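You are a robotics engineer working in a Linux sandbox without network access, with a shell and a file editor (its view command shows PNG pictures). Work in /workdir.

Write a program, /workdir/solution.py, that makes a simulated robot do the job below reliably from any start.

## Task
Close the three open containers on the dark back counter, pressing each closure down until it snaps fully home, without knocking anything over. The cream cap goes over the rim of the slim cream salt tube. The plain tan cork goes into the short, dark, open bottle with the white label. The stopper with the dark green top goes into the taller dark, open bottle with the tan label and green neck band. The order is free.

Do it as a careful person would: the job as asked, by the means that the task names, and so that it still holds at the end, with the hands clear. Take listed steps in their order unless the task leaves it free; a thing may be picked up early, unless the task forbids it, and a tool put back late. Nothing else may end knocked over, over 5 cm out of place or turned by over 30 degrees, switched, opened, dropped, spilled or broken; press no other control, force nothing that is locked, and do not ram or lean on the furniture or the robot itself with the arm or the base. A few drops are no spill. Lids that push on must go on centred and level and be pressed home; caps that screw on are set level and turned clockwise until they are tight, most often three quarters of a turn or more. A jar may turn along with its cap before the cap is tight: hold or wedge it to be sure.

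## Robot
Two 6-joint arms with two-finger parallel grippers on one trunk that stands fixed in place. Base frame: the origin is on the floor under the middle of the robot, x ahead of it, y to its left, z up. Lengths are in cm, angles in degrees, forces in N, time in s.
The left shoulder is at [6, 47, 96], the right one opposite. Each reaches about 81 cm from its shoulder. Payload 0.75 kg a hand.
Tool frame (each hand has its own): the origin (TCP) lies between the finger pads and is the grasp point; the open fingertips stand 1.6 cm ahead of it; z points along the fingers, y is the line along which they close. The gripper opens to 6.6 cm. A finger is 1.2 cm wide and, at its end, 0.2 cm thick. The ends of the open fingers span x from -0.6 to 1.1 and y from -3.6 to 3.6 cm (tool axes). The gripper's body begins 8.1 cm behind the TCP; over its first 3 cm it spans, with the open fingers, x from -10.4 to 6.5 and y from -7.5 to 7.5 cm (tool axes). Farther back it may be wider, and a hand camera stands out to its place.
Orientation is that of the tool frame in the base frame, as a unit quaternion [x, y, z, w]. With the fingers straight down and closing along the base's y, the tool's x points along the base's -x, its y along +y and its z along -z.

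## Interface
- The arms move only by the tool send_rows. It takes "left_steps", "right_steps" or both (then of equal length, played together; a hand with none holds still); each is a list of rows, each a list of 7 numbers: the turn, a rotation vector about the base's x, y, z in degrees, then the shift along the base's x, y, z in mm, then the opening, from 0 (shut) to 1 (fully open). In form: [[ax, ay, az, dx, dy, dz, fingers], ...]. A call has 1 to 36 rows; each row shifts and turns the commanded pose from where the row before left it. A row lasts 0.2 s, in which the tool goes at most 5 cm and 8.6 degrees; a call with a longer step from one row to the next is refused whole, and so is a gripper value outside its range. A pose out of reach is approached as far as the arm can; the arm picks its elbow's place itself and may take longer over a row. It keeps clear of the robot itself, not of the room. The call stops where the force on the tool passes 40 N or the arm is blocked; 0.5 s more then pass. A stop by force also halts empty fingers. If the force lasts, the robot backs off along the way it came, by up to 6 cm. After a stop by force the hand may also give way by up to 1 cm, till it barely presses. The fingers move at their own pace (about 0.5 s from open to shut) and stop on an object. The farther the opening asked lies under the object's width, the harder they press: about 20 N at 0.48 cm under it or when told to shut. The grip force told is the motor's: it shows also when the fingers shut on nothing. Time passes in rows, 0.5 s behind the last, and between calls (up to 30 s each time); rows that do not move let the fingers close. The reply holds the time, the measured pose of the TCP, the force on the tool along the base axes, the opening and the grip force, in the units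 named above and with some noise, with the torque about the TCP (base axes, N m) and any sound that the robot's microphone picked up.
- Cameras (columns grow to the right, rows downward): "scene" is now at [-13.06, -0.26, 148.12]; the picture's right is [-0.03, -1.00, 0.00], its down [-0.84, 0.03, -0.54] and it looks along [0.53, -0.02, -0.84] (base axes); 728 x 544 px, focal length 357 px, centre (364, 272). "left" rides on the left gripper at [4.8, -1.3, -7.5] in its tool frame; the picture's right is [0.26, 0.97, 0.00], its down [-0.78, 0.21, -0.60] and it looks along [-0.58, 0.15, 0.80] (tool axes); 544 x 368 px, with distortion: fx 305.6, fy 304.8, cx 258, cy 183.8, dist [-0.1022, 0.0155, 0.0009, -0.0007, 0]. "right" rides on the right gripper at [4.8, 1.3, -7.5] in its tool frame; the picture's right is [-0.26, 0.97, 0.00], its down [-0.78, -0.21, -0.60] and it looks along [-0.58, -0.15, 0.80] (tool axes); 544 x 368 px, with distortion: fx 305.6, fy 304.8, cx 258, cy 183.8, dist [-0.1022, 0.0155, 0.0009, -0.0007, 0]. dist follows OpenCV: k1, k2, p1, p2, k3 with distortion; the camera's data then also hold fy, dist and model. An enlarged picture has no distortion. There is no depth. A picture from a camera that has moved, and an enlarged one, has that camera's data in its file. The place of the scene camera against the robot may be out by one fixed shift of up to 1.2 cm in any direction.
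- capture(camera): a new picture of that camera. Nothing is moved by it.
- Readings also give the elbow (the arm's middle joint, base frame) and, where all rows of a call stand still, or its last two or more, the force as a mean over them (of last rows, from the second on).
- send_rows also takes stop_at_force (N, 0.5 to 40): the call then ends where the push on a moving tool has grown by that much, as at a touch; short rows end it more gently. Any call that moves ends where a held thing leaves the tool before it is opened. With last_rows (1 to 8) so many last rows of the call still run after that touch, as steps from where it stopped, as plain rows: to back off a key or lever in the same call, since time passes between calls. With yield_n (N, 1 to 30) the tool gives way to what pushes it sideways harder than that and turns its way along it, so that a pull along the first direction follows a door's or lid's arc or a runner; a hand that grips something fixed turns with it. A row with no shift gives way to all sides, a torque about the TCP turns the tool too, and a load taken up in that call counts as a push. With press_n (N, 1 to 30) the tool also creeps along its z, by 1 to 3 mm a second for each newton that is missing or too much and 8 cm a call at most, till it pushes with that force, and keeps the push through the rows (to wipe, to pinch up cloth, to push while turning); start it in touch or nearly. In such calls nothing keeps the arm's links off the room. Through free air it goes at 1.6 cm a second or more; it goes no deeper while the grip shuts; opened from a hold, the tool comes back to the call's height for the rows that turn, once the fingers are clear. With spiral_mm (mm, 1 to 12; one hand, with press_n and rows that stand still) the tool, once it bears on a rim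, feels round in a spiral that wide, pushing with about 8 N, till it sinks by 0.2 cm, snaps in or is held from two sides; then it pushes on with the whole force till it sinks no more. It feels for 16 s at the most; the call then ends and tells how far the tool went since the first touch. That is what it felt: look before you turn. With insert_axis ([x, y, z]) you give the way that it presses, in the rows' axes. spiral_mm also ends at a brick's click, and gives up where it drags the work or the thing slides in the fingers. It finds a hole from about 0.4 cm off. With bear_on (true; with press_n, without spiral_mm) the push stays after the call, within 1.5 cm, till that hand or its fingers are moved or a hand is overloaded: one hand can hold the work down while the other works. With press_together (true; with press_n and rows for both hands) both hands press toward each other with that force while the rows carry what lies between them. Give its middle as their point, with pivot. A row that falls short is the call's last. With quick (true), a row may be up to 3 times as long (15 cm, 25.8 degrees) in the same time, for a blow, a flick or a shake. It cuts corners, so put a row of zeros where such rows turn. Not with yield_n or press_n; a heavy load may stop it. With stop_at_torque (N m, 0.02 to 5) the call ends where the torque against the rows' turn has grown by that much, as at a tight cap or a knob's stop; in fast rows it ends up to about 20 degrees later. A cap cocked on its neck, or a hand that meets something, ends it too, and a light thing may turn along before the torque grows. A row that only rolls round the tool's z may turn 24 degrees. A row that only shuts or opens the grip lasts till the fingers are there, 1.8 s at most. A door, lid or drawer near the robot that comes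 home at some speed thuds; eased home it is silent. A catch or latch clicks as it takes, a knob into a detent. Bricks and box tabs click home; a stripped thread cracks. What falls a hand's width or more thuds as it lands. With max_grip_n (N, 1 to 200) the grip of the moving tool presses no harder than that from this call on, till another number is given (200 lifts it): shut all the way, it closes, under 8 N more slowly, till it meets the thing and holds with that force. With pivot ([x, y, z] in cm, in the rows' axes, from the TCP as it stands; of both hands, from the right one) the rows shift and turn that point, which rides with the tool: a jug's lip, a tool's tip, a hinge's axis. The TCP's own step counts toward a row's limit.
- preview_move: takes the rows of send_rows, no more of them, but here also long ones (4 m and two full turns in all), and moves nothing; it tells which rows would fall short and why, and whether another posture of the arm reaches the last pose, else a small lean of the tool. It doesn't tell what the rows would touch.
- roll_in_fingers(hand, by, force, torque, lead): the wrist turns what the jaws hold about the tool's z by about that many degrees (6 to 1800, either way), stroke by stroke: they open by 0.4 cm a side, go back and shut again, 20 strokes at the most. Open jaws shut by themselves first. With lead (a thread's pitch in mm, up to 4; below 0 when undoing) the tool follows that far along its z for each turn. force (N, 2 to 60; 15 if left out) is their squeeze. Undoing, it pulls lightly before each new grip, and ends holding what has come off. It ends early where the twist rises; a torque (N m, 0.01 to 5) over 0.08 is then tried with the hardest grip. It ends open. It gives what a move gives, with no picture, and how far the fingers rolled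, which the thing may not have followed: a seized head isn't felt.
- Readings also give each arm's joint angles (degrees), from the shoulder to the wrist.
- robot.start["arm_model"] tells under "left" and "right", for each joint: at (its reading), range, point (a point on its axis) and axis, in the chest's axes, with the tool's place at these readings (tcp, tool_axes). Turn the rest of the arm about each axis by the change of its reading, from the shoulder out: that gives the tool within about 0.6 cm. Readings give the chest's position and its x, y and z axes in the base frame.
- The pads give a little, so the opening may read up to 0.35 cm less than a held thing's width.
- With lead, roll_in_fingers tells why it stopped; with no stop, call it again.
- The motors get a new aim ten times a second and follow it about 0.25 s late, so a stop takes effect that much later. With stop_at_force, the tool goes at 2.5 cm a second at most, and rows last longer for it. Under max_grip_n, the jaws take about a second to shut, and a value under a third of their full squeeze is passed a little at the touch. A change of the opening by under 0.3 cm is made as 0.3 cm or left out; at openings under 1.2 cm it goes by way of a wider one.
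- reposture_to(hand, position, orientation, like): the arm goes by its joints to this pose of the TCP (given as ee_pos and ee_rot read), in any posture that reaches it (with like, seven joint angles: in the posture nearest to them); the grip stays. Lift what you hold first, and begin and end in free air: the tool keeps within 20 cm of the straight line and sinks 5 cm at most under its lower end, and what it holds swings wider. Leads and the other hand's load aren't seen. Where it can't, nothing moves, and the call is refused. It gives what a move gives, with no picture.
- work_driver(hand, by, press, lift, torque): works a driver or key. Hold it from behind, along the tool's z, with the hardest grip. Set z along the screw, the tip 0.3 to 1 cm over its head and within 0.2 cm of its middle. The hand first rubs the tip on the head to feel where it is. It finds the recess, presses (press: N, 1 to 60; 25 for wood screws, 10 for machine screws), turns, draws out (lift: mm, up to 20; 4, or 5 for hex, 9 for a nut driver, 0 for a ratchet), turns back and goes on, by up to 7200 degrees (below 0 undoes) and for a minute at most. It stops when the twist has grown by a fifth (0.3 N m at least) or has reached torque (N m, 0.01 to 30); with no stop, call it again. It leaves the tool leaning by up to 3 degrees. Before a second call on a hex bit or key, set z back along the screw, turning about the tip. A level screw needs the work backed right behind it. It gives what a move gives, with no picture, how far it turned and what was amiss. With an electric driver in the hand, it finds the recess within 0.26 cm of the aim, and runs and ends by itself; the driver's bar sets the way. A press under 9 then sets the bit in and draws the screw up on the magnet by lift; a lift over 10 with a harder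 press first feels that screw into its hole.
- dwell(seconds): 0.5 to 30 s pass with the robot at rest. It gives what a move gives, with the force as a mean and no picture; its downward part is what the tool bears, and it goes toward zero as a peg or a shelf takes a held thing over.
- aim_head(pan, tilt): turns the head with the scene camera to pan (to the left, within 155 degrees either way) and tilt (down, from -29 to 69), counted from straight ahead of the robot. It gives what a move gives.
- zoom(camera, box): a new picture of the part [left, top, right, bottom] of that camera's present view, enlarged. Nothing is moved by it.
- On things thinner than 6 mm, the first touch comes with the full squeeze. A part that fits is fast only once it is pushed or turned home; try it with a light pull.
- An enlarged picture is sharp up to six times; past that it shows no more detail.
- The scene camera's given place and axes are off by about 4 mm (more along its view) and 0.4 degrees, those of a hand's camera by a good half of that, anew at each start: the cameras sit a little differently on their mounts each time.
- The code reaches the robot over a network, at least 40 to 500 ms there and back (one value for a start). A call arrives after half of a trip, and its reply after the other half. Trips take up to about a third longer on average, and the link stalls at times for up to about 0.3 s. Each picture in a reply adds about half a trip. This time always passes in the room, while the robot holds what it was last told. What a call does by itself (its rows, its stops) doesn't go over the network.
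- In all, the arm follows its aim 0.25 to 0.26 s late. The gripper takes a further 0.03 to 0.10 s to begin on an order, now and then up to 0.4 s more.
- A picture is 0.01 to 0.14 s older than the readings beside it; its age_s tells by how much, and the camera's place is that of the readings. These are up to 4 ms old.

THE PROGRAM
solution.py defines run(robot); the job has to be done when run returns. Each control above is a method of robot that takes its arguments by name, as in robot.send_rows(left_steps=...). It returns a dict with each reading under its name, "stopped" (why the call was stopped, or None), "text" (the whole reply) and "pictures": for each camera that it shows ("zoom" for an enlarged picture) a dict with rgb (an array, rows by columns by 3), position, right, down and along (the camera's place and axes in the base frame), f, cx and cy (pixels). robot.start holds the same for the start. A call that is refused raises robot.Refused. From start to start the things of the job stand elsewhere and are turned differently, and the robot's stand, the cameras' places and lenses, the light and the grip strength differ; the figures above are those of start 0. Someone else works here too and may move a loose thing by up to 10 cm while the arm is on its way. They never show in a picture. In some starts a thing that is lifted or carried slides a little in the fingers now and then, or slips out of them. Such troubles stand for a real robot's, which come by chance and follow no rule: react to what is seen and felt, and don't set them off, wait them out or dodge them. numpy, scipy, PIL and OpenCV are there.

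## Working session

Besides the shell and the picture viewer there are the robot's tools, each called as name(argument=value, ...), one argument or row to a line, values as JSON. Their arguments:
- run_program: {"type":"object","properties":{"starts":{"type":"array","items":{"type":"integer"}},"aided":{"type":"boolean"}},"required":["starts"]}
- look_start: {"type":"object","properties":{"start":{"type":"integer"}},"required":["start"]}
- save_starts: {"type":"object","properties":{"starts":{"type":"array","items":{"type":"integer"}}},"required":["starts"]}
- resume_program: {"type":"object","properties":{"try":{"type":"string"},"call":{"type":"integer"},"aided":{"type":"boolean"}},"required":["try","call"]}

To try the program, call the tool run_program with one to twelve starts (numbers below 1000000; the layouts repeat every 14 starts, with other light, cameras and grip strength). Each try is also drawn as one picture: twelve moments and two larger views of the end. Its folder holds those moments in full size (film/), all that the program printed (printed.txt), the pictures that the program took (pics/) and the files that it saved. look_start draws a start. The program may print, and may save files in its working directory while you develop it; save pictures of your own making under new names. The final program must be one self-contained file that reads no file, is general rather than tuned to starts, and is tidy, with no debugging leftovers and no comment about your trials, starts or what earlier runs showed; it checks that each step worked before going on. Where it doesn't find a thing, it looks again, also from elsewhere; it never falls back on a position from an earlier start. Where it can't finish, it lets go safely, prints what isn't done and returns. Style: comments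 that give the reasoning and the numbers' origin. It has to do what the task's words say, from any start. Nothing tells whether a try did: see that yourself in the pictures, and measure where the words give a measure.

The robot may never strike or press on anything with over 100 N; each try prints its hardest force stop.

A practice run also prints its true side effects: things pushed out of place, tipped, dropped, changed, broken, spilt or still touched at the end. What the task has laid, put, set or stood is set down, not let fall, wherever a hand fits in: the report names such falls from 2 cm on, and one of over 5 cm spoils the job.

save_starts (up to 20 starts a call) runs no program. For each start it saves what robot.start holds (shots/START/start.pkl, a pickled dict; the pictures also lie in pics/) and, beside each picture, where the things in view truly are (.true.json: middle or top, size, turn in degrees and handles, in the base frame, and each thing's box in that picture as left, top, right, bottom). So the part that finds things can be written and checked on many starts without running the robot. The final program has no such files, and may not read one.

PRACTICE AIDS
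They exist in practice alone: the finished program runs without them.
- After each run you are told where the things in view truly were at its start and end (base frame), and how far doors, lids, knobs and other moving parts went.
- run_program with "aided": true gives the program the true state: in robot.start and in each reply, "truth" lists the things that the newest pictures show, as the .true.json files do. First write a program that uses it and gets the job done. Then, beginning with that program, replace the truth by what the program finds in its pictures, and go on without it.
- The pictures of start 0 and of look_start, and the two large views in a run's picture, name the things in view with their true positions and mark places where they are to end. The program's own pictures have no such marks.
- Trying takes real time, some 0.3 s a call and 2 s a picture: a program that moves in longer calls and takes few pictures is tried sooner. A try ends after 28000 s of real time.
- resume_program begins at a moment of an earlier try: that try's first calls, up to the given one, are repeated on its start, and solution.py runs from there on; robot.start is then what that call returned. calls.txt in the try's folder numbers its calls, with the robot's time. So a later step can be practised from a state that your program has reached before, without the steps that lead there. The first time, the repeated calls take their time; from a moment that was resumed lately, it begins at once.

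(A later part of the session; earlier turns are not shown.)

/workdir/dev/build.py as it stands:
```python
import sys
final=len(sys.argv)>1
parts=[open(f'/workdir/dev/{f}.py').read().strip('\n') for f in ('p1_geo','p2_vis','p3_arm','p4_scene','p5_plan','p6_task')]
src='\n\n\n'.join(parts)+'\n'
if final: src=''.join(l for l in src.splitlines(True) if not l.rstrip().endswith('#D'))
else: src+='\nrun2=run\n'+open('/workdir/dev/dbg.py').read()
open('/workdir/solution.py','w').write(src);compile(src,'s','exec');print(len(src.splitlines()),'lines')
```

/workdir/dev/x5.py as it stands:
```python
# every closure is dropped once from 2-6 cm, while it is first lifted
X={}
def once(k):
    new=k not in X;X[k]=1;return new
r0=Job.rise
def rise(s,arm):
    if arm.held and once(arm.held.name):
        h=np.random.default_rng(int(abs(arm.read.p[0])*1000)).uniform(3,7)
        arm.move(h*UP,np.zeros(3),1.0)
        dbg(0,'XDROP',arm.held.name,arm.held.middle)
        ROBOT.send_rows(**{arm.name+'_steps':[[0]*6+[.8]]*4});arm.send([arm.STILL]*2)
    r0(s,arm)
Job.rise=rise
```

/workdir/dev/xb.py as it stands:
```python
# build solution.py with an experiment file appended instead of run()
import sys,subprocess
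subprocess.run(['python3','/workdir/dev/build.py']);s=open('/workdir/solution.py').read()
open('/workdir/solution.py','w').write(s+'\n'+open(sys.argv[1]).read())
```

run_program(
  starts=[2002,2003,2005,2008,2010,2012,2014],
)

```text
start 2002: the program ran to its end; ended at 370 s after 366 calls; force stops 0; side effects: none; picture: runs/030_start2002/film.png
truly, at the start (base frame, cm): salt tube middle [47.9, 2.4, 78.4], turned 42.0 degrees; gin bottle middle [46.2, 23.2, 82.1], turned 103.0 degrees; gin bottle middle [45.9, -21.1, 84.5], turned -171.0 degrees; gin bottle stopper middle [41.0, 6.0, 75.5], turned -90.0 degrees; gin bottle stopper middle [42.0, -10.0, 75.5], turned -90.0 degrees; syrup bottle cap middle [56.0, -24.0, 94.6], turned -98.0 degrees; salt tube cap middle [43.0, -2.0, 75.0], turned -90.0 degrees; tall ribbed glass middle [57.0, 17.6, 80.2], turned -46.0 degrees; syrup bottle middle [56.0, -24.0, 84.6], turned -98.0 degrees; ribbed glass middle [57.0, 26.0, 78.4], turned -57.0 degrees
truly, at the end (base frame, cm): salt tube middle [47.7, 2.1, 78.4], turned 41.0 degrees; gin bottle middle [46.1, 23.2, 82.1], turned 103.0 degrees; gin bottle middle [45.9, -21.1, 84.5], turned -171.0 degrees; gin bottle stopper middle [45.9, -21.1, 95.0], turned -151.0 degrees; gin bottle stopper middle [46.1, 23.2, 90.1], turned -113.0 degrees; syrup bottle cap middle [56.0, -24.0, 94.6], turned -98.0 degrees; salt tube cap middle [47.7, 2.1, 82.1], turned -44.0 degrees; tall ribbed glass middle [57.0, 17.6, 80.2], turned -46.0 degrees; wine cooler door middle [55.8, -50.1, 97.5], turned to 0.0 degrees (shut 0.0, open 88.0); syrup bottle middle [56.0, -24.0, 84.6], turned -98.0 degrees; ribbed glass middle [57.0, 26.0, 78.4], turned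 -57.0 degrees; ribbed glass middle [57.0, 34.0, 78.4], turned -68.0 degrees; vermouth bottle cap middle [63.5, -40.6, 106.2], turned -97.0 degrees; tall ribbed glass middle [57.0, 42.5, 80.2], turned -79.0 degrees
truly, parts that move: wine cooler door turns from 0 (shut) to 88 (open) degrees: 0 at the start, 0 to 0 on the way, 0 at the end; middle drawer slides from 0 (shut) to 360 (open) mm: 0 at the start, 0 to 0 on the way, 0 at the end
All three closures have snapped home.

start 2003: the program ran to its end; ended at 411 s after 360 calls; force stops 0; side effects: none; picture: runs/030_start2003/film.png
truly, at the start (base frame, cm): salt tube middle [42.1, -0.4, 78.4], turned -6.0 degrees; gin bottle middle [41.2, 19.0, 82.1], turned 10.0 degrees; gin bottle middle [40.3, -17.5, 84.5], turned 103.0 degrees; syrup bottle cap middle [51.0, -19.0, 94.6], turned -98.0 degrees; gin bottle stopper middle [36.0, 11.0, 75.5], turned -90.0 degrees; gin bottle stopper middle [37.0, -5.0, 75.5], turned -90.0 degrees; syrup bottle middle [51.0, -19.0, 84.6], turned -98.0 degrees; tall ribbed glass middle [52.0, 22.6, 80.2], turned -46.0 degrees; salt tube cap middle [38.0, 3.0, 75.0], turned -90.0 degrees; ribbed glass middle [52.0, 31.0, 78.4], turned -57.0 degrees; ribbed glass middle [60.5, 13.1, 78.4], turned 9.0 degrees; wine cooler door middle [50.8, -45.1, 97.5], turned to 0.0 degrees (shut 0.0, open 88.0); ribbed glass middle [60.5, 21.4, 78.4], turned -2.0 degrees; vermouth bottle middle [58.5, -35.6, 92.7], turned -97.0 degrees; tall ribbed glass middle [60.5, 29.8, 80.2], turned -13.0 degrees; ribbed glass middle [52.0, 39.0, 78.4], turned -68.0 degrees
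truly, at the end (base frame, cm): salt tube middle [41.9, -0.3, 78.4], turned -6.0 degrees; gin bottle middle [41.2, 19.0, 82.1], turned 10.0 degrees; gin bottle middle [40.3, -17.5, 84.5], turned 103.0 degrees; gin bottle stopper middle [40.3, -17.5, 95.0], turned -76.0 degrees; gin bottle stopper middle [41.2, 19.0, 90.1], turned -45.0 degrees; syrup bottle cap middle [51.0, -19.0, 94.6], turned -98.0 degrees; wine cooler door middle [50.8, -45.1, 97.5], turned to 0.0 degrees (shut 0.0, open 88.0); vermouth bottle cap middle [58.5, -35.6, 106.2], turned -97.0 degrees; tall ribbed glass middle [52.0, 22.6, 80.2], turned -46.0 degrees; syrup bottle middle [51.0, -19.0, 84.6], turned -98.0 degrees; salt tube cap middle [41.9, -0.3, 82.1], turned -149.0 degrees; ribbed glass middle [52.0, 31.0, 78.4], turned -57.0 degrees; vermouth bottle middle [58.5, -35.6, 92.7], turned -97.0 degrees; ribbed glass middle [52.0, 39.0, 78.4], turned -68.0 degrees; tall ribbed glass middle [52.0, 47.5, 80.2], turned -79.0 degrees
truly, parts that move: wine cooler door turns from 0 (shut) to 88 (open) degrees: 0 at the start, 0 to 0 on the way, 0 at the end; middle drawer slides from 0 (shut) to 360 (open) mm: 0 at the start, 0 to 0 on the way, 0 at the end
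All three closures have snapped home.

start 2005: the program ran to its end; ended at 408 s after 340 calls; force stops 0; side effects: none; picture: runs/030_start2005/film.png
truly, at the start (base frame, cm): salt tube middle [43.1, -2.8, 78.4], turned -124.0 degrees; gin bottle middle [32.1, 15.5, 82.1], turned 134.0 degrees; gin bottle middle [40.6, -27.5, 84.5], turned 83.0 degrees; syrup bottle cap middle [51.0, -24.0, 94.6], turned -98.0 degrees; syrup bottle middle [51.0, -24.0, 84.6], turned -98.0 degrees; gin bottle stopper middle [36.0, 6.0, 75.5], turned -90.0 degrees; gin bottle stopper middle [37.0, -10.0, 75.5], turned -90.0 degrees; wine cooler door middle [50.8, -50.1, 97.5], turned to 0.0 degrees (shut 0.0, open 88.0); salt tube cap middle [38.0, -2.0, 75.0], turned -90.0 degrees; vermouth bottle middle [58.5, -40.6, 92.7], turned -97.0 degrees; tall ribbed glass middle [52.0, 17.6, 80.2], turned -46.0 degrees; ribbed glass middle [52.0, 26.0, 78.4], turned -57.0 degrees; amaro bottle cap middle [75.0, -18.4, 102.9], turned -108.0 degrees; ball scoop middle [63.4, -46.4, 122.3], turned -145.0 degrees; ribbed glass middle [60.5, 8.1, 78.4], turned 9.0 degrees; snack dish middle [65.0, -8.6, 79.6], turned -90.0 degrees
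truly, at the end (base frame, cm): salt tube middle [42.8, -3.0, 78.4], turned -123.0 degrees; gin bottle middle [32.1, 15.5, 82.1], turned 134.0 degrees; gin bottle middle [40.6, -27.5, 84.5], turned 83.0 degrees; gin bottle stopper middle [40.6, -27.5, 95.0], turned 122.0 degrees; gin bottle stopper middle [32.1, 15.5, 90.1], turned 104.0 degrees; syrup bottle cap middle [51.0, -24.0, 94.6], turned -98.0 degrees; wine cooler door middle [50.8, -50.1, 97.5], turned to 0.0 degrees (shut 0.0, open 88.0); vermouth bottle cap middle [58.5, -40.6, 106.2], turned -97.0 degrees; syrup bottle middle [51.0, -24.0, 84.6], turned -98.0 degrees; salt tube cap middle [42.8, -3.0, 82.1], turned 5.0 degrees; tall ribbed glass middle [52.0, 17.6, 80.2], turned -46.0 degrees; ribbed glass middle [52.0, 26.0, 78.4], turned -57.0 degrees; ribbed glass middle [52.0, 34.0, 78.4], turned -68.0 degrees; tall ribbed glass middle [52.0, 42.5, 80.2], turned -79.0 degrees; vermouth bottle middle [58.5, -40.6, 92.7], turned -97.0 degrees; tall ribbed glass middle [60.5, 24.8, 80.2], turned -13.0 degrees
truly, parts that move: wine cooler door turns from 0 (shut) to 88 (open) degrees: 0 at the start, 0 to 0 on the way, 0 at the end; middle drawer slides from 0 (shut) to 360 (open) mm: 0 at the start, 0 to 0 on the way, 0 at the end
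All three closures have snapped home.

start 2008: the program ran to its end; ended at 396 s after 399 calls; force stops 0; side effects: none; picture: runs/030_start2008/film.png
truly, at the start (base frame, cm): salt tube middle [33.1, -0.8, 78.4], turned -92.0 degrees; gin bottle middle [31.5, 17.8, 82.1], turned 142.0 degrees; gin bottle middle [32.3, -20.5, 84.5], turned 167.0 degrees; syrup bottle cap middle [51.0, -24.0, 94.6], turned -98.0 degrees; gin bottle stopper middle [37.0, -10.0, 75.5], turned -90.0 degrees; syrup bottle middle [51.0, -24.0, 84.6], turned -98.0 degrees; salt tube cap middle [38.0, -2.0, 75.0], turned -90.0 degrees; gin bottle stopper middle [36.0, 6.0, 75.5], turned -90.0 degrees; tall ribbed glass middle [52.0, 17.6, 80.2], turned -46.0 degrees; wine cooler door middle [50.8, -50.1, 97.5], turned to 0.0 degrees (shut 0.0, open 88.0); vermouth bottle middle [58.5, -40.6, 92.7], turned -97.0 degrees; snack dish middle [65.0, -8.7, 79.6], turned -90.0 degrees; ribbed glass middle [52.0, 26.0, 78.4], turned -57.0 degrees; amaro bottle cap middle [75.0, -18.4, 102.9], turned -108.0 degrees; snack dish middle [65.0, -8.7, 78.8], turned -90.0 degrees; snack dish middle [65.0, -8.7, 78.1], turned -90.0 degrees
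truly, at the end (base frame, cm): salt tube middle [33.1, -0.9, 78.4], turned -93.0 degrees; gin bottle middle [31.5, 17.8, 82.1], turned 142.0 degrees; gin bottle middle [32.3, -20.5, 84.5], turned 166.0 degrees; gin bottle stopper middle [32.3, -20.5, 95.0], turned -126.0 degrees; gin bottle stopper middle [31.5, 17.8, 90.1], turned -114.0 degrees; syrup bottle cap middle [51.0, -24.0, 94.6], turned -98.0 degrees; salt tube cap middle [33.1, -0.9, 82.1], turned -103.0 degrees; wine cooler door middle [50.8, -50.1, 97.5], turned to 0.0 degrees (shut 0.0, open 88.0); vermouth bottle cap middle [58.5, -40.6, 106.2], turned -97.0 degrees; syrup bottle middle [51.0, -24.0, 84.6], turned -98.0 degrees; tall ribbed glass middle [52.0, 17.6, 80.2], turned -46.0 degrees; ribbed glass middle [52.0, 26.0, 78.4], turned -57.0 degrees; ribbed glass middle [52.0, 34.0, 78.4], turned -68.0 degrees; tall ribbed glass middle [52.0, 42.5, 80.2], turned -79.0 degrees; vermouth bottle middle [58.5, -40.6, 92.7], turned -97.0 degrees; tall ribbed glass middle [60.5, 24.8, 80.2], turned -13.0 degrees
truly, parts that move: wine cooler door turns from 0 (shut) to 88 (open) degrees: 0 at the start, 0 to 0 on the way, 0 at the end; middle drawer slides from 0 (shut) to 360 (open) mm: 0 at the start, 0 to 0 on the way, 0 at the end
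All three closures have snapped home.

start 2010: the program ran to its end; ended at 456 s after 300 calls; force stops 0; side effects: none; picture: runs/030_start2010/film.png
truly, at the start (base frame, cm): salt tube middle [31.8, 3.2, 78.4], turned -20.0 degrees; gin bottle middle [32.8, 22.3, 82.1], turned -174.0 degrees; gin bottle middle [40.1, -11.7, 84.5], turned 108.0 degrees; syrup bottle cap middle [51.0, -14.0, 94.6], turned -98.0 degrees; gin bottle stopper middle [36.0, 16.0, 75.5], turned -90.0 degrees; gin bottle stopper middle [37.0, 0.0, 75.5], turned -90.0 degrees; salt tube cap middle [38.0, 8.0, 75.0], turned -90.0 degrees; tall ribbed glass middle [52.0, 27.6, 80.2], turned -46.0 degrees; syrup bottle middle [51.0, -14.0, 84.6], turned -98.0 degrees; vermouth bottle cap middle [58.5, -30.6, 106.2], turned -97.0 degrees; ribbed glass middle [52.0, 36.0, 78.4], turned -57.0 degrees; ribbed glass middle [60.5, 18.1, 78.4], turned 9.0 degrees; ribbed glass middle [60.5, 26.4, 78.4], turned -2.0 degrees; wine cooler door middle [50.8, -40.1, 97.5], turned to 0.0 degrees (shut 0.0, open 88.0); tall ribbed glass middle [60.5, 34.8, 80.2], turned -13.0 degrees; vermouth bottle middle [58.5, -30.6, 92.7], turned -97.0 degrees
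truly, at the end (base frame, cm): salt tube middle [31.6, 3.4, 78.4], turned -20.0 degrees; gin bottle middle [32.8, 22.3, 82.1], turned -174.0 degrees; gin bottle middle [40.1, -11.7, 84.5], turned 108.0 degrees; gin bottle stopper middle [32.8, 22.3, 90.1], turned 138.0 degrees; gin bottle stopper middle [40.1, -11.7, 95.0], turned -114.0 degrees; wine cooler door middle [50.8, -40.1, 97.5], turned to 0.0 degrees (shut 0.0, open 88.0); syrup bottle cap middle [51.0, -14.0, 94.6], turned -98.0 degrees; salt tube cap middle [31.6, 3.4, 82.1], turned -125.0 degrees; vermouth bottle cap middle [58.5, -30.6, 106.2], turned -97.0 degrees; tall ribbed glass middle [52.0, 27.6, 80.2], turned -46.0 degrees; syrup bottle middle [51.0, -14.0, 84.6], turned -98.0 degrees; vermouth bottle middle [58.5, -30.6, 92.7], turned -97.0 degrees; ribbed glass middle [52.0, 36.0, 78.4], turned -57.0 degrees; white aperitif bottle cap middle [59.0, -45.8, 106.7], turned -106.0 degrees; ribbed glass middle [52.0, 44.0, 78.4], turned -68.0 degrees; ball scoop middle [63.4, -36.4, 122.3], turned -145.0 degrees
truly, parts that move: wine cooler door turns from 0 (shut) to 88 (open) degrees: 0 at the start, 0 to 0 on the way, 0 at the end; middle drawer slides from 0 (shut) to 360 (open) mm: 0 at the start, 0 to 0 on the way, 0 at the end
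All three closures have snapped home.

start 2012: the program ran to its end; ended at 398 s after 349 calls; force stops 0; side effects: none; picture: runs/030_start2012/film.png
truly, at the start (base frame, cm): salt tube middle [41.3, -15.1, 78.4], turned 152.0 degrees; gin bottle middle [31.7, 16.3, 82.1], turned 58.0 degrees; gin bottle middle [26.8, -18.4, 84.5], turned -20.0 degrees; syrup bottle cap middle [46.0, -24.0, 94.6], turned -98.0 degrees; syrup bottle middle [46.0, -24.0, 84.6], turned -98.0 degrees; wine cooler door middle [45.8, -50.1, 97.5], turned to 0.0 degrees (shut 0.0, open 88.0); gin bottle stopper middle [31.0, 6.0, 75.5], turned -90.0 degrees; vermouth bottle middle [53.5, -40.6, 92.7], turned -97.0 degrees; tall ribbed glass middle [47.0, 17.6, 80.2], turned -46.0 degrees; gin bottle stopper middle [32.0, -10.0, 75.5], turned -90.0 degrees; salt tube cap middle [33.0, -2.0, 75.0], turned -90.0 degrees; amaro bottle cap middle [70.0, -18.4, 102.9], turned -108.0 degrees; ribbed glass middle [47.0, 26.0, 78.4], turned -57.0 degrees; ball scoop middle [58.4, -46.4, 122.3], turned -145.0 degrees; ribbed glass middle [55.5, 8.1, 78.4], turned 9.0 degrees; ribbed glass middle [55.5, 16.4, 78.4], turned -2.0 degrees
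truly, at the end (base frame, cm): salt tube middle [41.2, -15.5, 78.4], turned 152.0 degrees; gin bottle middle [31.7, 16.3, 82.1], turned 58.0 degrees; gin bottle middle [26.8, -18.4, 84.5], turned -20.0 degrees; gin bottle stopper middle [26.8, -18.4, 95.0], turned 43.0 degrees; gin bottle stopper middle [31.7, 16.3, 90.1], turned 155.0 degrees; syrup bottle cap middle [46.0, -24.0, 94.6], turned -98.0 degrees; salt tube cap middle [41.2, -15.5, 82.1], turned 68.0 degrees; vermouth bottle cap middle [53.5, -40.6, 106.2], turned -97.0 degrees; wine cooler door middle [45.8, -50.1, 97.5], turned to 0.0 degrees (shut 0.0, open 88.0); syrup bottle middle [46.0, -24.0, 84.6], turned -98.0 degrees; tall ribbed glass middle [47.0, 17.6, 80.2], turned -46.0 degrees; ribbed glass middle [47.0, 26.0, 78.4], turned -57.0 degrees; ribbed glass middle [47.0, 34.0, 78.4], turned -68.0 degrees; vermouth bottle middle [53.5, -40.6, 92.7], turned -97.0 degrees; tall ribbed glass middle [47.0, 42.5, 80.2], turned -79.0 degrees; tall ribbed glass middle [55.5, 24.8, 80.2], turned -13.0 degrees
truly, parts that move: wine cooler door turns from 0 (shut) to 88 (open) degrees: 0 at the start, 0 to 0 on the way, 0 at the end
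All three closures have snapped home.

start 2014: the program ran to its end; ended at 430 s after 377 calls; force stops 0; side effects: none; picture: runs/030_start2014/film.png
truly, at the start (base frame, cm): salt tube middle [37.1, -9.4, 78.4], turned -144.0 degrees; gin bottle middle [30.3, 13.5, 82.1], turned -169.0 degrees; gin bottle middle [33.5, -17.1, 84.5], turned 23.0 degrees; syrup bottle cap middle [46.0, -24.0, 94.6], turned -98.0 degrees; gin bottle stopper middle [32.0, -10.0, 75.5], turned -90.0 degrees; syrup bottle middle [46.0, -24.0, 84.6], turned -98.0 degrees; gin bottle stopper middle [31.0, 6.0, 75.5], turned -90.0 degrees; salt tube cap middle [33.0, -2.0, 75.0], turned -90.0 degrees; tall ribbed glass middle [47.0, 17.6, 80.2], turned -46.0 degrees; ribbed glass middle [47.0, 26.0, 78.4], turned -57.0 degrees; amaro bottle cap middle [70.0, -18.4, 102.9], turned -108.0 degrees; vermouth bottle middle [53.5, -40.6, 92.7], turned -97.0 degrees; wine cooler door middle [45.8, -50.1, 97.5], turned to 0.0 degrees (shut 0.0, open 88.0); snack dish middle [60.0, -8.7, 79.6], turned -90.0 degrees; snack dish middle [60.0, -8.7, 78.8], turned -90.0 degrees; ribbed glass middle [55.5, 8.1, 78.4], turned 9.0 degrees
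truly, at the end (base frame, cm): salt tube middle [36.8, -9.6, 78.4], turned -143.0 degrees; gin bottle middle [30.2, 13.5, 82.1], turned -170.0 degrees; gin bottle middle [33.4, -17.1, 84.5], turned 23.0 degrees; gin bottle stopper middle [33.4, -17.1, 95.0], turned -7.0 degrees; gin bottle stopper middle [30.2, 13.5, 90.1], turned 153.0 degrees; syrup bottle cap middle [46.0, -24.0, 94.6], turned -98.0 degrees; salt tube cap middle [36.8, -9.6, 82.1], turned 89.0 degrees; vermouth bottle cap middle [53.5, -40.6, 106.2], turned -97.0 degrees; wine cooler door middle [45.8, -50.1, 97.5], turned to 0.0 degrees (shut 0.0, open 88.0); syrup bottle middle [46.0, -24.0, 84.6], turned -98.0 degrees; tall ribbed glass middle [47.0, 17.6, 80.2], turned -46.0 degrees; ribbed glass middle [47.0, 26.0, 78.4], turned -57.0 degrees; ribbed glass middle [47.0, 34.0, 78.4], turned -68.0 degrees; tall ribbed glass middle [47.0, 42.5, 80.2], turned -79.0 degrees; vermouth bottle middle [53.5, -40.6, 92.7], turned -97.0 degrees; tall ribbed glass middle [55.5, 24.8, 80.2], turned -13.0 degrees
truly, parts that move: wine cooler door turns from 0 (shut) to 88 (open) degrees: 0 at the start, 0 to 0 on the way, 0 at the end
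All three closures have snapped home.
```

```bash
cd /workdir; python3 - <<'E'
import glob,cv2,json,numpy as np
rows=[]
for d in sorted(glob.glob('runs/029_*')+glob.glob('runs/030_*'),key=lambda x:x[-4:]):
    fs=sorted(glob.glob(d+'/pics/*_zoom.png'));t=[]
    for f in (fs[-4],fs[-3],fs[-1]):
        im=cv2.imread(f);h,w=im.shape[:2];im=im[h//5:,w//2-2*h//5:w//2+2*h//5]
        t.append(cv2.resize((255*(im/255.)**.7).astype(np.uint8),(150,150),interpolation=cv2.INTER_AREA))
    r=np.hstack(t+[np.full((150,8,3),255,np.uint8)]);cv2.putText(r,d[-4:],(2,14),0,.5,(0,255,255),1);rows.append(r)
rows.append(0*rows[0])
cv2.imwrite('dev/ends.png',np.vstack([np.hstack(rows[i:i+3]) for i in range(0,15,3)]))
E
md5sum solution.py runs/029_start2004/solution.py runs/030_start2014/solution.py; cat runs/029_*/printed.txt runs/030_*/printed.txt | sort | uniq -c
```

```text
b248e2ec24aa339c48b183e7b7ce312c  solution.py
b248e2ec24aa339c48b183e7b7ce312c  runs/029_start2004/solution.py
b248e2ec24aa339c48b183e7b7ce312c  runs/030_start2014/solution.py
     14 All three closures have snapped home.
      1 Setback: the cap would not go on
```

View /workdir/dev/ends.png

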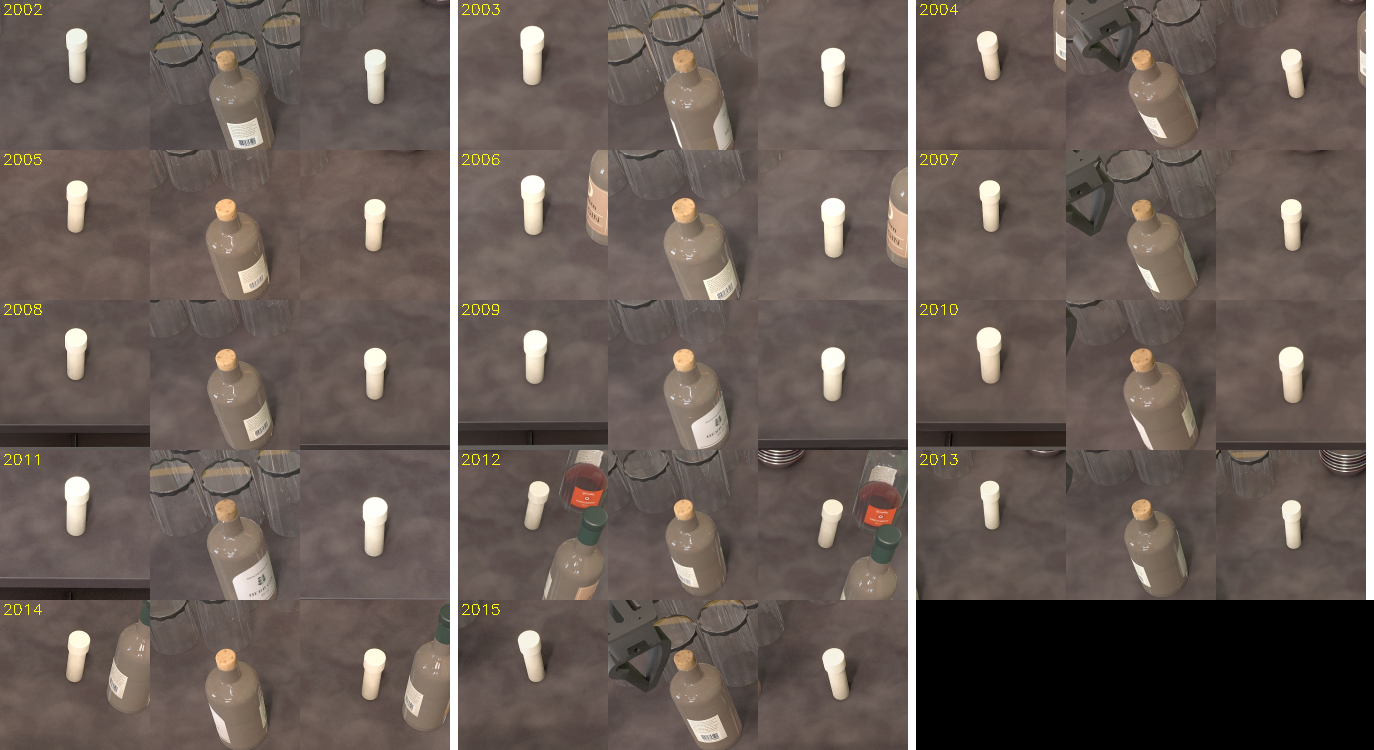

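```bash
cd /workdir && python3 - <<'E'
import glob,cv2,numpy as np
t=[]
for d in sorted(glob.glob('runs/029_*')+glob.glob('runs/030_*'),key=lambda x:x[-4:]):
    im=cv2.imread(sorted(glob.glob(d+'/pics/*_zoom.png'))[-2]);h,w=im.shape[:2];im=im[h//3:5*h//6,w//2-h//4:w//2+h//4]
    im=cv2.resize((255*(im/255.)**.6).astype(np.uint8),(190,190),interpolation=cv2.INTER_AREA);cv2.putText(im,d[-4:],(2,14),0,.5,(0,255,255),1);t.append(im)
cv2.imwrite('dev/ends2.png',np.vstack([np.hstack(t[:7]),np.hstack(t[7:])]))
E
cmp solution.py dev/final_a.py && cd dev && python3 xb.py x5.py
```

```text
1923 lines
```

View /workdir/dev/ends2.png

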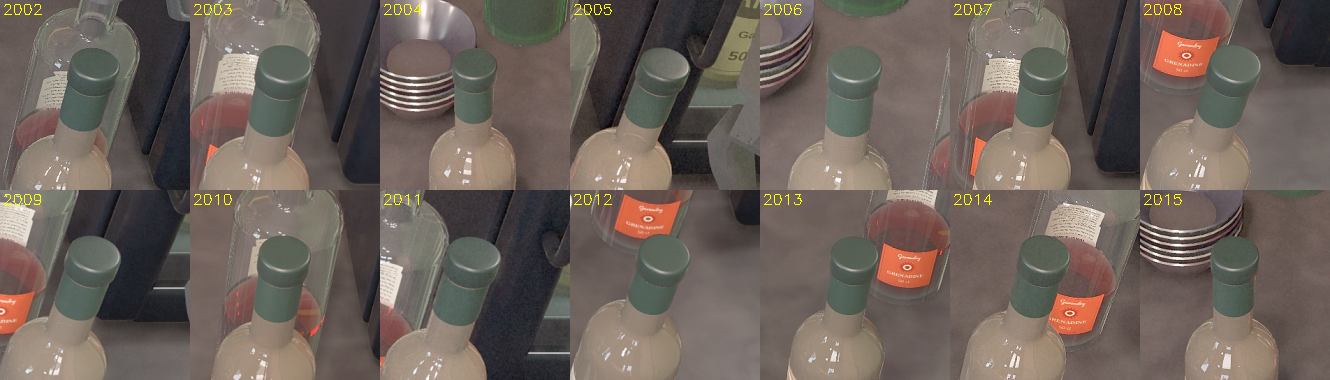

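run_program(
  starts=[44,45,46,49,53],
  aided=true,
)

```text
start 44: the program ran to its end; ended at 1415 s after 1114 calls; force stops 0; side effects: salt tube tipped; salt tube was pushed out of place; picture: runs/031_start44/film.png
truly, at the start (base frame, cm): 
truly, at the end (base frame, cm): salt tube middle [42.7, 4.3, 75.2], turned 41.0 degrees; gin bottle middle [33.4, 28.0, 82.1], turned 57.0 degrees; gin bottle middle [41.6, -2.8, 84.5], turned 65.0 degrees; syrup bottle cap middle [46.0, -14.0, 94.6], turned -98.0 degrees; wine cooler door middle [45.8, -40.1, 97.5], turned to 0.0 degrees (shut 0.0, open 88.0); vermouth bottle cap middle [53.5, -30.6, 106.2], turned -97.0 degrees; gin bottle stopper middle [41.6, -2.8, 95.0], turned -49.0 degrees; tall ribbed glass middle [47.0, 27.6, 80.2], turned -46.0 degrees; gin bottle stopper middle [32.7, 16.4, 75.2], turned 115.0 degrees; ribbed glass middle [47.0, 36.0, 78.4], turned -57.0 degrees; vermouth bottle middle [53.5, -30.6, 92.7], turned -97.0 degrees; syrup bottle middle [46.0, -14.0, 84.6], turned -98.0 degrees; salt tube cap middle [33.5, 9.4, 75.5], turned -113.0 degrees; ribbed glass middle [47.0, 44.0, 78.4], turned -68.0 degrees; ball scoop middle [58.4, -36.4, 122.3], turned -145.0 degrees; tall ribbed glass middle [55.5, 34.8, 80.2], turned -13.0 degrees
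truly, parts that move: wine cooler door turns from 0 (shut) to 88 (open) degrees: 0 at the start, 0 to 0 on the way, 0 at the end
Setback: the cork slipped out of the fingers
Setback: the stopper slipped out of the fingers
Setback: the cap slipped out of the fingers
Setback: neither hand can get at the cork
Setback: the left hand met something on its way down
Setback: the left hand met something on its way down
Setback: the left hand met something on its way down
Setback: the left hand met something on its way down
Setback: the tube is no longer where it was
Setback: the tube is no longer where it was
Setback: the tube is no longer where it was
Setback: the tube is no longer where it was
Setback: the tube is no longer where it was
Setback: the tube is no longer where it was
Setback: the tube is no longer where it was
Setback: the tube is no longer where it was
Setback: the tube is no longer where it was
Not done: the cork is not snapped home on its container.
Not done: the cap is not snapped home on its container.

start 45: the program ran to its end; ended at 503 s after 492 calls; force stops 0; side effects: none; picture: runs/031_start45/film.png
truly, at the start (base frame, cm): salt tube middle [43.1, -2.8, 78.4], turned -124.0 degrees; gin bottle middle [32.1, 15.5, 82.1], turned 134.0 degrees; gin bottle middle [40.6, -27.5, 84.5], turned 83.0 degrees; syrup bottle cap middle [51.0, -24.0, 94.6], turned -98.0 degrees; syrup bottle middle [51.0, -24.0, 84.6], turned -98.0 degrees; wine cooler door middle [50.8, -50.1, 97.5], turned to 0.0 degrees (shut 0.0, open 88.0); gin bottle stopper middle [37.0, -10.0, 75.5], turned -90.0 degrees; gin bottle stopper middle [36.0, 6.0, 75.5], turned -90.0 degrees; vermouth bottle middle [58.5, -40.6, 92.7], turned -97.0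 degrees; tall ribbed glass middle [52.0, 17.6, 80.2], turned -46.0 degrees; salt tube cap middle [38.0, -2.0, 75.0], turned -90.0 degrees; ball scoop middle [63.4, -46.4, 122.3], turned -145.0 degrees; ribbed glass middle [52.0, 26.0, 78.4], turned -57.0 degrees; amaro bottle cap middle [75.0, -18.4, 102.9], turned -108.0 degrees; snack dish middle [65.0, -8.6, 79.6], turned -90.0 degrees; snack dish middle [65.0, -8.6, 78.8], turned -90.0 degrees
truly, at the end (base frame, cm): salt tube middle [42.8, -3.0, 78.4], turned -124.0 degrees; gin bottle middle [32.1, 15.5, 82.1], turned 134.0 degrees; gin bottle middle [40.6, -27.5, 84.5], turned 84.0 degrees; gin bottle stopper middle [40.6, -27.5, 95.0], turned -14.0 degrees; syrup bottle cap middle [51.0, -24.0, 94.6], turned -98.0 degrees; gin bottle stopper middle [34.8, 9.5, 75.2], turned -155.0 degrees; wine cooler door middle [50.8, -50.1, 97.5], turned to 0.0 degrees (shut 0.0, open 88.0); vermouth bottle cap middle [58.5, -40.6, 106.2], turned -97.0 degrees; syrup bottle middle [51.0, -24.0, 84.6], turned -98.0 degrees; salt tube cap middle [42.8, -3.0, 82.1], turned -48.0 degrees; tall ribbed glass middle [52.0, 17.6, 80.2], turned -46.0 degrees; ribbed glass middle [52.0, 26.0, 78.4], turned -57.0 degrees; ribbed glass middle [52.0, 34.0, 78.4], turned -68.0 degrees; tall ribbed glass middle [52.0, 42.5, 80.2], turned -79.0 degrees; vermouth bottle middle [58.5, -40.6, 92.7], turned -97.0 degrees; tall ribbed glass middle [60.5, 24.8, 80.2], turned -13.0 degrees
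truly, parts that move: wine cooler door turns from 0 (shut) to 88 (open) degrees: 0 at the start, 0 to 0 on the way, 0 at the end; middle drawer slides from 0 (shut) to 360 (open) mm: 0 at the start, 0 to 0 on the way, 0 at the end; right drawer slides from 0 (shut) to 360 (open) mm: 0 at the start, 0 to 0 on the way, 0 at the end
Setback: the cork slipped out of the fingers
Setback: the stopper slipped out of the fingers
Setback: the cap slipped out of the fingers
Setback: neither hand can get at the cork
Setback: the stopper is not clearly seen over its container
Setback: neither hand can get at the cork
Setback: neither hand can get at the cork
Setback: neither hand can get at the cork
Setback: neither hand can get at the cork
Setback: neither hand can get at the cork
Setback: neither hand can get at the cork
Not done: the cork is not snapped home on its container.

start 46: the program ran to its end; ended at 539 s after 447 calls; force stops 0; side effects: none; picture: runs/031_start46/film.png
truly, at the start (base frame, cm): salt tube middle [43.1, 1.5, 78.4], turned 103.0 degrees; gin bottle middle [33.5, 20.4, 82.1], turned 139.0 degrees; gin bottle middle [43.1, -8.6, 84.5], turned -175.0 degrees; syrup bottle cap middle [51.0, -19.0, 94.6], turned -98.0 degrees; gin bottle stopper middle [36.0, 11.0, 75.5], turned -90.0 degrees; gin bottle stopper middle [37.0, -5.0, 75.5], turned -90.0 degrees; tall ribbed glass middle [52.0, 22.6, 80.2], turned -46.0 degrees; syrup bottle middle [51.0, -19.0, 84.6], turned -98.0 degrees; salt tube cap middle [38.0, 3.0, 75.0], turned -90.0 degrees; ribbed glass middle [52.0, 31.0, 78.4], turned -57.0 degrees; ribbed glass middle [60.5, 13.1, 78.4], turned 9.0 degrees; wine cooler door middle [50.8, -45.1, 97.5],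 turned to 0.0 degrees (shut 0.0, open 88.0); ribbed glass middle [60.5, 21.4, 78.4], turned -2.0 degrees; vermouth bottle middle [58.5, -35.6, 92.7], turned -97.0 degrees; tall ribbed glass middle [60.5, 29.8, 80.2], turned -13.0 degrees; ribbed glass middle [52.0, 39.0, 78.4], turned -68.0 degrees
truly, at the end (base frame, cm): salt tube middle [42.9, 1.7, 78.4], turned 103.0 degrees; gin bottle middle [33.5, 20.4, 82.1], turned 139.0 degrees; gin bottle middle [43.1, -8.6, 84.5], turned -175.0 degrees; gin bottle stopper middle [43.1, -8.6, 95.0], turned -25.0 degrees; syrup bottle cap middle [51.0, -19.0, 94.6], turned -98.0 degrees; wine cooler door middle [50.8, -45.1, 97.5], turned to 0.0 degrees (shut 0.0, open 88.0); gin bottle stopper middle [35.3, 14.8, 75.2], turned 21.0 degrees; vermouth bottle cap middle [58.5, -35.6, 106.2], turned -97.0 degrees; tall ribbed glass middle [52.0, 22.6, 80.2], turned -46.0 degrees; syrup bottle middle [51.0, -19.0, 84.6], turned -98.0 degrees; salt tube cap middle [42.9, 1.7, 82.1], turned -147.0 degrees; ribbed glass middle [52.0, 31.0, 78.4], turned -57.0 degrees; vermouth bottle middle [58.5, -35.6, 92.7], turned -97.0 degrees; ribbed glass middle [52.0, 39.0, 78.4], turned -68.0 degrees; tall ribbed glass middle [52.0, 47.5, 80.2], turned -79.0 degrees; tall ribbed glass middle [60.5, 29.8, 80.2], turned -13.0 degrees
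truly, parts that move: wine cooler door turns from 0 (shut) to 88 (open) degrees: 0 at the start, 0 to 0 on the way, 0 at the end; middle drawer slides from 0 (shut) to 360 (open) mm: 0 at the start, 0 to 0 on the way, 0 at the end; right drawer slides from 0 (shut) to 360 (open) mm: 0 at the start, 0 to 0 on the way, 0 at the end
Setback: the cork slipped out of the fingers
Setback: the stopper slipped out of the fingers
Setback: the cap slipped out of the fingers
Setback: neither hand can get at the cork
Setback: the stopper is not clearly seen over its container
Setback: neither hand can get at the cork
Setback: neither hand can get at the cork
Setback: neither hand can get at the cork
Setback: neither hand can get at the cork
Setback: neither hand can get at the cork
Setback: neither hand can get at the cork
Not done: the cork is not snapped home on its container.

start 49: the program ran to its end; ended at 1071 s after 953 calls; force stops 0; side effects: none; picture: runs/031_start49/film.png
truly, at the start (base frame, cm): salt tube middle [32.2, -1.2, 78.4], turned 178.0 degrees; gin bottle middle [32.5, 15.2, 82.1], turned -33.0 degrees; gin bottle middle [37.1, -23.8, 84.5], turned 47.0 degrees; syrup bottle cap middle [51.0, -24.0, 94.6], turned -98.0 degrees; gin bottle stopper middle [37.0, -10.0, 75.5], turned -90.0 degrees; gin bottle stopper middle [36.0, 6.0, 75.5], turned -90.0 degrees; syrup bottle middle [51.0, -24.0, 84.6], turned -98.0 degrees; salt tube cap middle [38.0, -2.0, 75.0], turned -90.0 degrees; tall ribbed glass middle [52.0, 17.6, 80.2], turned -46.0 degrees; ribbed glass middle [52.0, 26.0, 78.4], turned -57.0 degrees; wine cooler door middle [50.8, -50.1, 97.5], turned to 0.0 degrees (shut 0.0, open 88.0); vermouth bottle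 middle [58.5, -40.6, 92.7], turned -97.0 degrees; ribbed glass middle [60.5, 8.1, 78.4], turned 9.0 degrees; ribbed glass middle [60.5, 16.4, 78.4], turned -2.0 degrees; snack dish middle [65.0, -8.6, 79.6], turned -90.0 degrees; snack dish middle [65.0, -8.6, 78.8], turned -90.0 degrees
truly, at the end (base frame, cm): salt tube middle [32.4, -1.3, 78.4], turned 179.0 degrees; gin bottle middle [32.5, 15.2, 82.1], turned -33.0 degrees; gin bottle middle [37.1, -23.8, 84.5], turned 47.0 degrees; gin bottle stopper middle [37.1, -23.8, 95.0], turned 59.0 degrees; syrup bottle cap middle [51.0, -24.0, 94.6], turned -98.0 degrees; salt tube cap middle [32.4, -1.3, 82.1], turned -95.0 degrees; gin bottle stopper middle [34.6, 10.2, 75.2], turned -158.0 degrees; vermouth bottle cap middle [58.5, -40.6, 106.2], turned -97.0 degrees; wine cooler door middle [50.8, -50.1, 97.5], turned to 0.0 degrees (shut 0.0, open 88.0); syrup bottle middle [51.0, -24.0, 84.6], turned -98.0 degrees; tall ribbed glass middle [52.0, 17.6, 80.2], turned -46.0 degrees; ribbed glass middle [52.0, 26.0, 78.4], turned -57.0 degrees; ribbed glass middle [52.0, 34.0, 78.4], turned -68.0 degrees; tall ribbed glass middle [52.0, 42.5, 80.2], turned -79.0 degrees; vermouth bottle middle [58.5, -40.6, 92.7], turned -97.0 degrees; tall ribbed glass middle [60.5, 24.8, 80.2], turned -13.0 degrees
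truly, parts that move: wine cooler door turns from 0 (shut) to 88 (open) degrees: 0 at the start, 0 to 0 on the way, 0 at the end; middle drawer slides from 0 (shut) to 360 (open) mm: 0 at the start, 0 to 0 on the way, 0 at the end
Setback: the cork slipped out of the fingers
Setback: the stopper slipped out of the fingers
Setback: the cap slipped out of the fingers
Setback: neither hand can get at the cork
Setback: neither hand can get at the cork
Setback: neither hand can get at the cork
Setback: the cap sits badly in the fingers
Setback: the cap would not go on
Setback: the cap is not clearly seen over its container
Setback: the right hand has no room to work on the cap
Setback: neither hand can get at the cork
Setback: neither hand can get at the cork
Setback: neither hand can get at the cork
Setback: neither hand can get at the cork
Not done: the cork is not snapped home on its container.

start 53: the program ran to its end; ended at 799 s after 697 calls; force stops 0; side effects: none; picture: runs/031_start53/film.png
truly, at the start (base frame, cm): salt tube middle [46.7, 5.3, 78.4], turned 84.0 degrees; gin bottle middle [30.9, 18.8, 82.1], turned 38.0 degrees; gin bottle middle [33.9, -11.1, 84.5], turned -177.0 degrees; syrup bottle cap middle [51.0, -19.0, 94.6], turned -98.0 degrees; gin bottle stopper middle [37.0, -5.0, 75.5], turned -90.0 degrees; gin bottle stopper middle [36.0, 11.0, 75.5], turned -90.0 degrees; salt tube cap middle [38.0, 3.0, 75.0], turned -90.0 degrees; syrup bottle middle [51.0, -19.0, 84.6], turned -98.0 degrees; tall ribbed glass middle [52.0, 22.6, 80.2], turned -46.0 degrees; vermouth bottle cap middle [58.5, -35.6, 106.2], turned -97.0 degrees; ribbed glass middle [52.0, 31.0, 78.4], turned -57.0 degrees; wine cooler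 door middle [50.8, -45.1, 97.5], turned to 0.0 degrees (shut 0.0, open 88.0); ribbed glass middle [60.5, 13.1, 78.4], turned 9.0 degrees
truly, at the end (base frame, cm): salt tube middle [46.6, 5.4, 78.4], turned 84.0 degrees; gin bottle middle [30.9, 18.9, 82.1], turned 38.0 degrees; gin bottle middle [33.9, -11.1, 84.5], turned -176.0 degrees; gin bottle stopper middle [30.9, 18.9, 90.1], turned -50.0 degrees; gin bottle stopper middle [33.9, -11.1, 95.0], turned -101.0 degrees; syrup bottle cap middle [51.0, -19.0, 94.6], turned -98.0 degrees; wine cooler door middle [50.8, -45.1, 97.5], turned to 0.0 degrees (shut 0.0, open 88.0); vermouth bottle cap middle [58.5, -35.6, 106.2], turned -97.0 degrees; syrup bottle middle [51.0, -19.0, 84.6], turned -98.0 degrees; tall ribbed glass middle [52.0, 22.6, 80.2], turned -46.0 degrees; salt tube cap middle [46.6, 5.4, 82.1], turned -122.0 degrees; ribbed glass middle [52.0, 31.0, 78.4], turned -57.0 degrees; vermouth bottle middle [58.5, -35.6, 92.7], turned -97.0 degrees; ribbed glass middle [52.0, 39.0, 78.4], turned -68.0 degrees; tall ribbed glass middle [52.0, 47.5, 80.2], turned -79.0 degrees; tall ribbed glass middle [60.5, 29.8, 80.2], turned -13.0 degrees
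truly, parts that move: wine cooler door turns from 0 (shut) to 88 (open) degrees: 0 at the start, 0 to 0 on the way, 0 at the end; middle drawer slides from 0 (shut) to 360 (open) mm: 0 at the start, 0 to 0 on the way, 0 at the end
Setback: the cork slipped out of the fingers
Setback: the stopper slipped out of the fingers
Setback: the cap slipped out of the fingers
Setback: the stopper is not clearly seen over its container
Setback: the stopper is not clearly seen over its container
Setback: the stopper is not clearly seen over its container
Setback: the stopper is not clearly seen over its container
Setback: the stopper is not clearly seen over its container
Setback: the arm fell short
Setback: the stopper is not clearly seen over its container
All three closures have snapped home.
```

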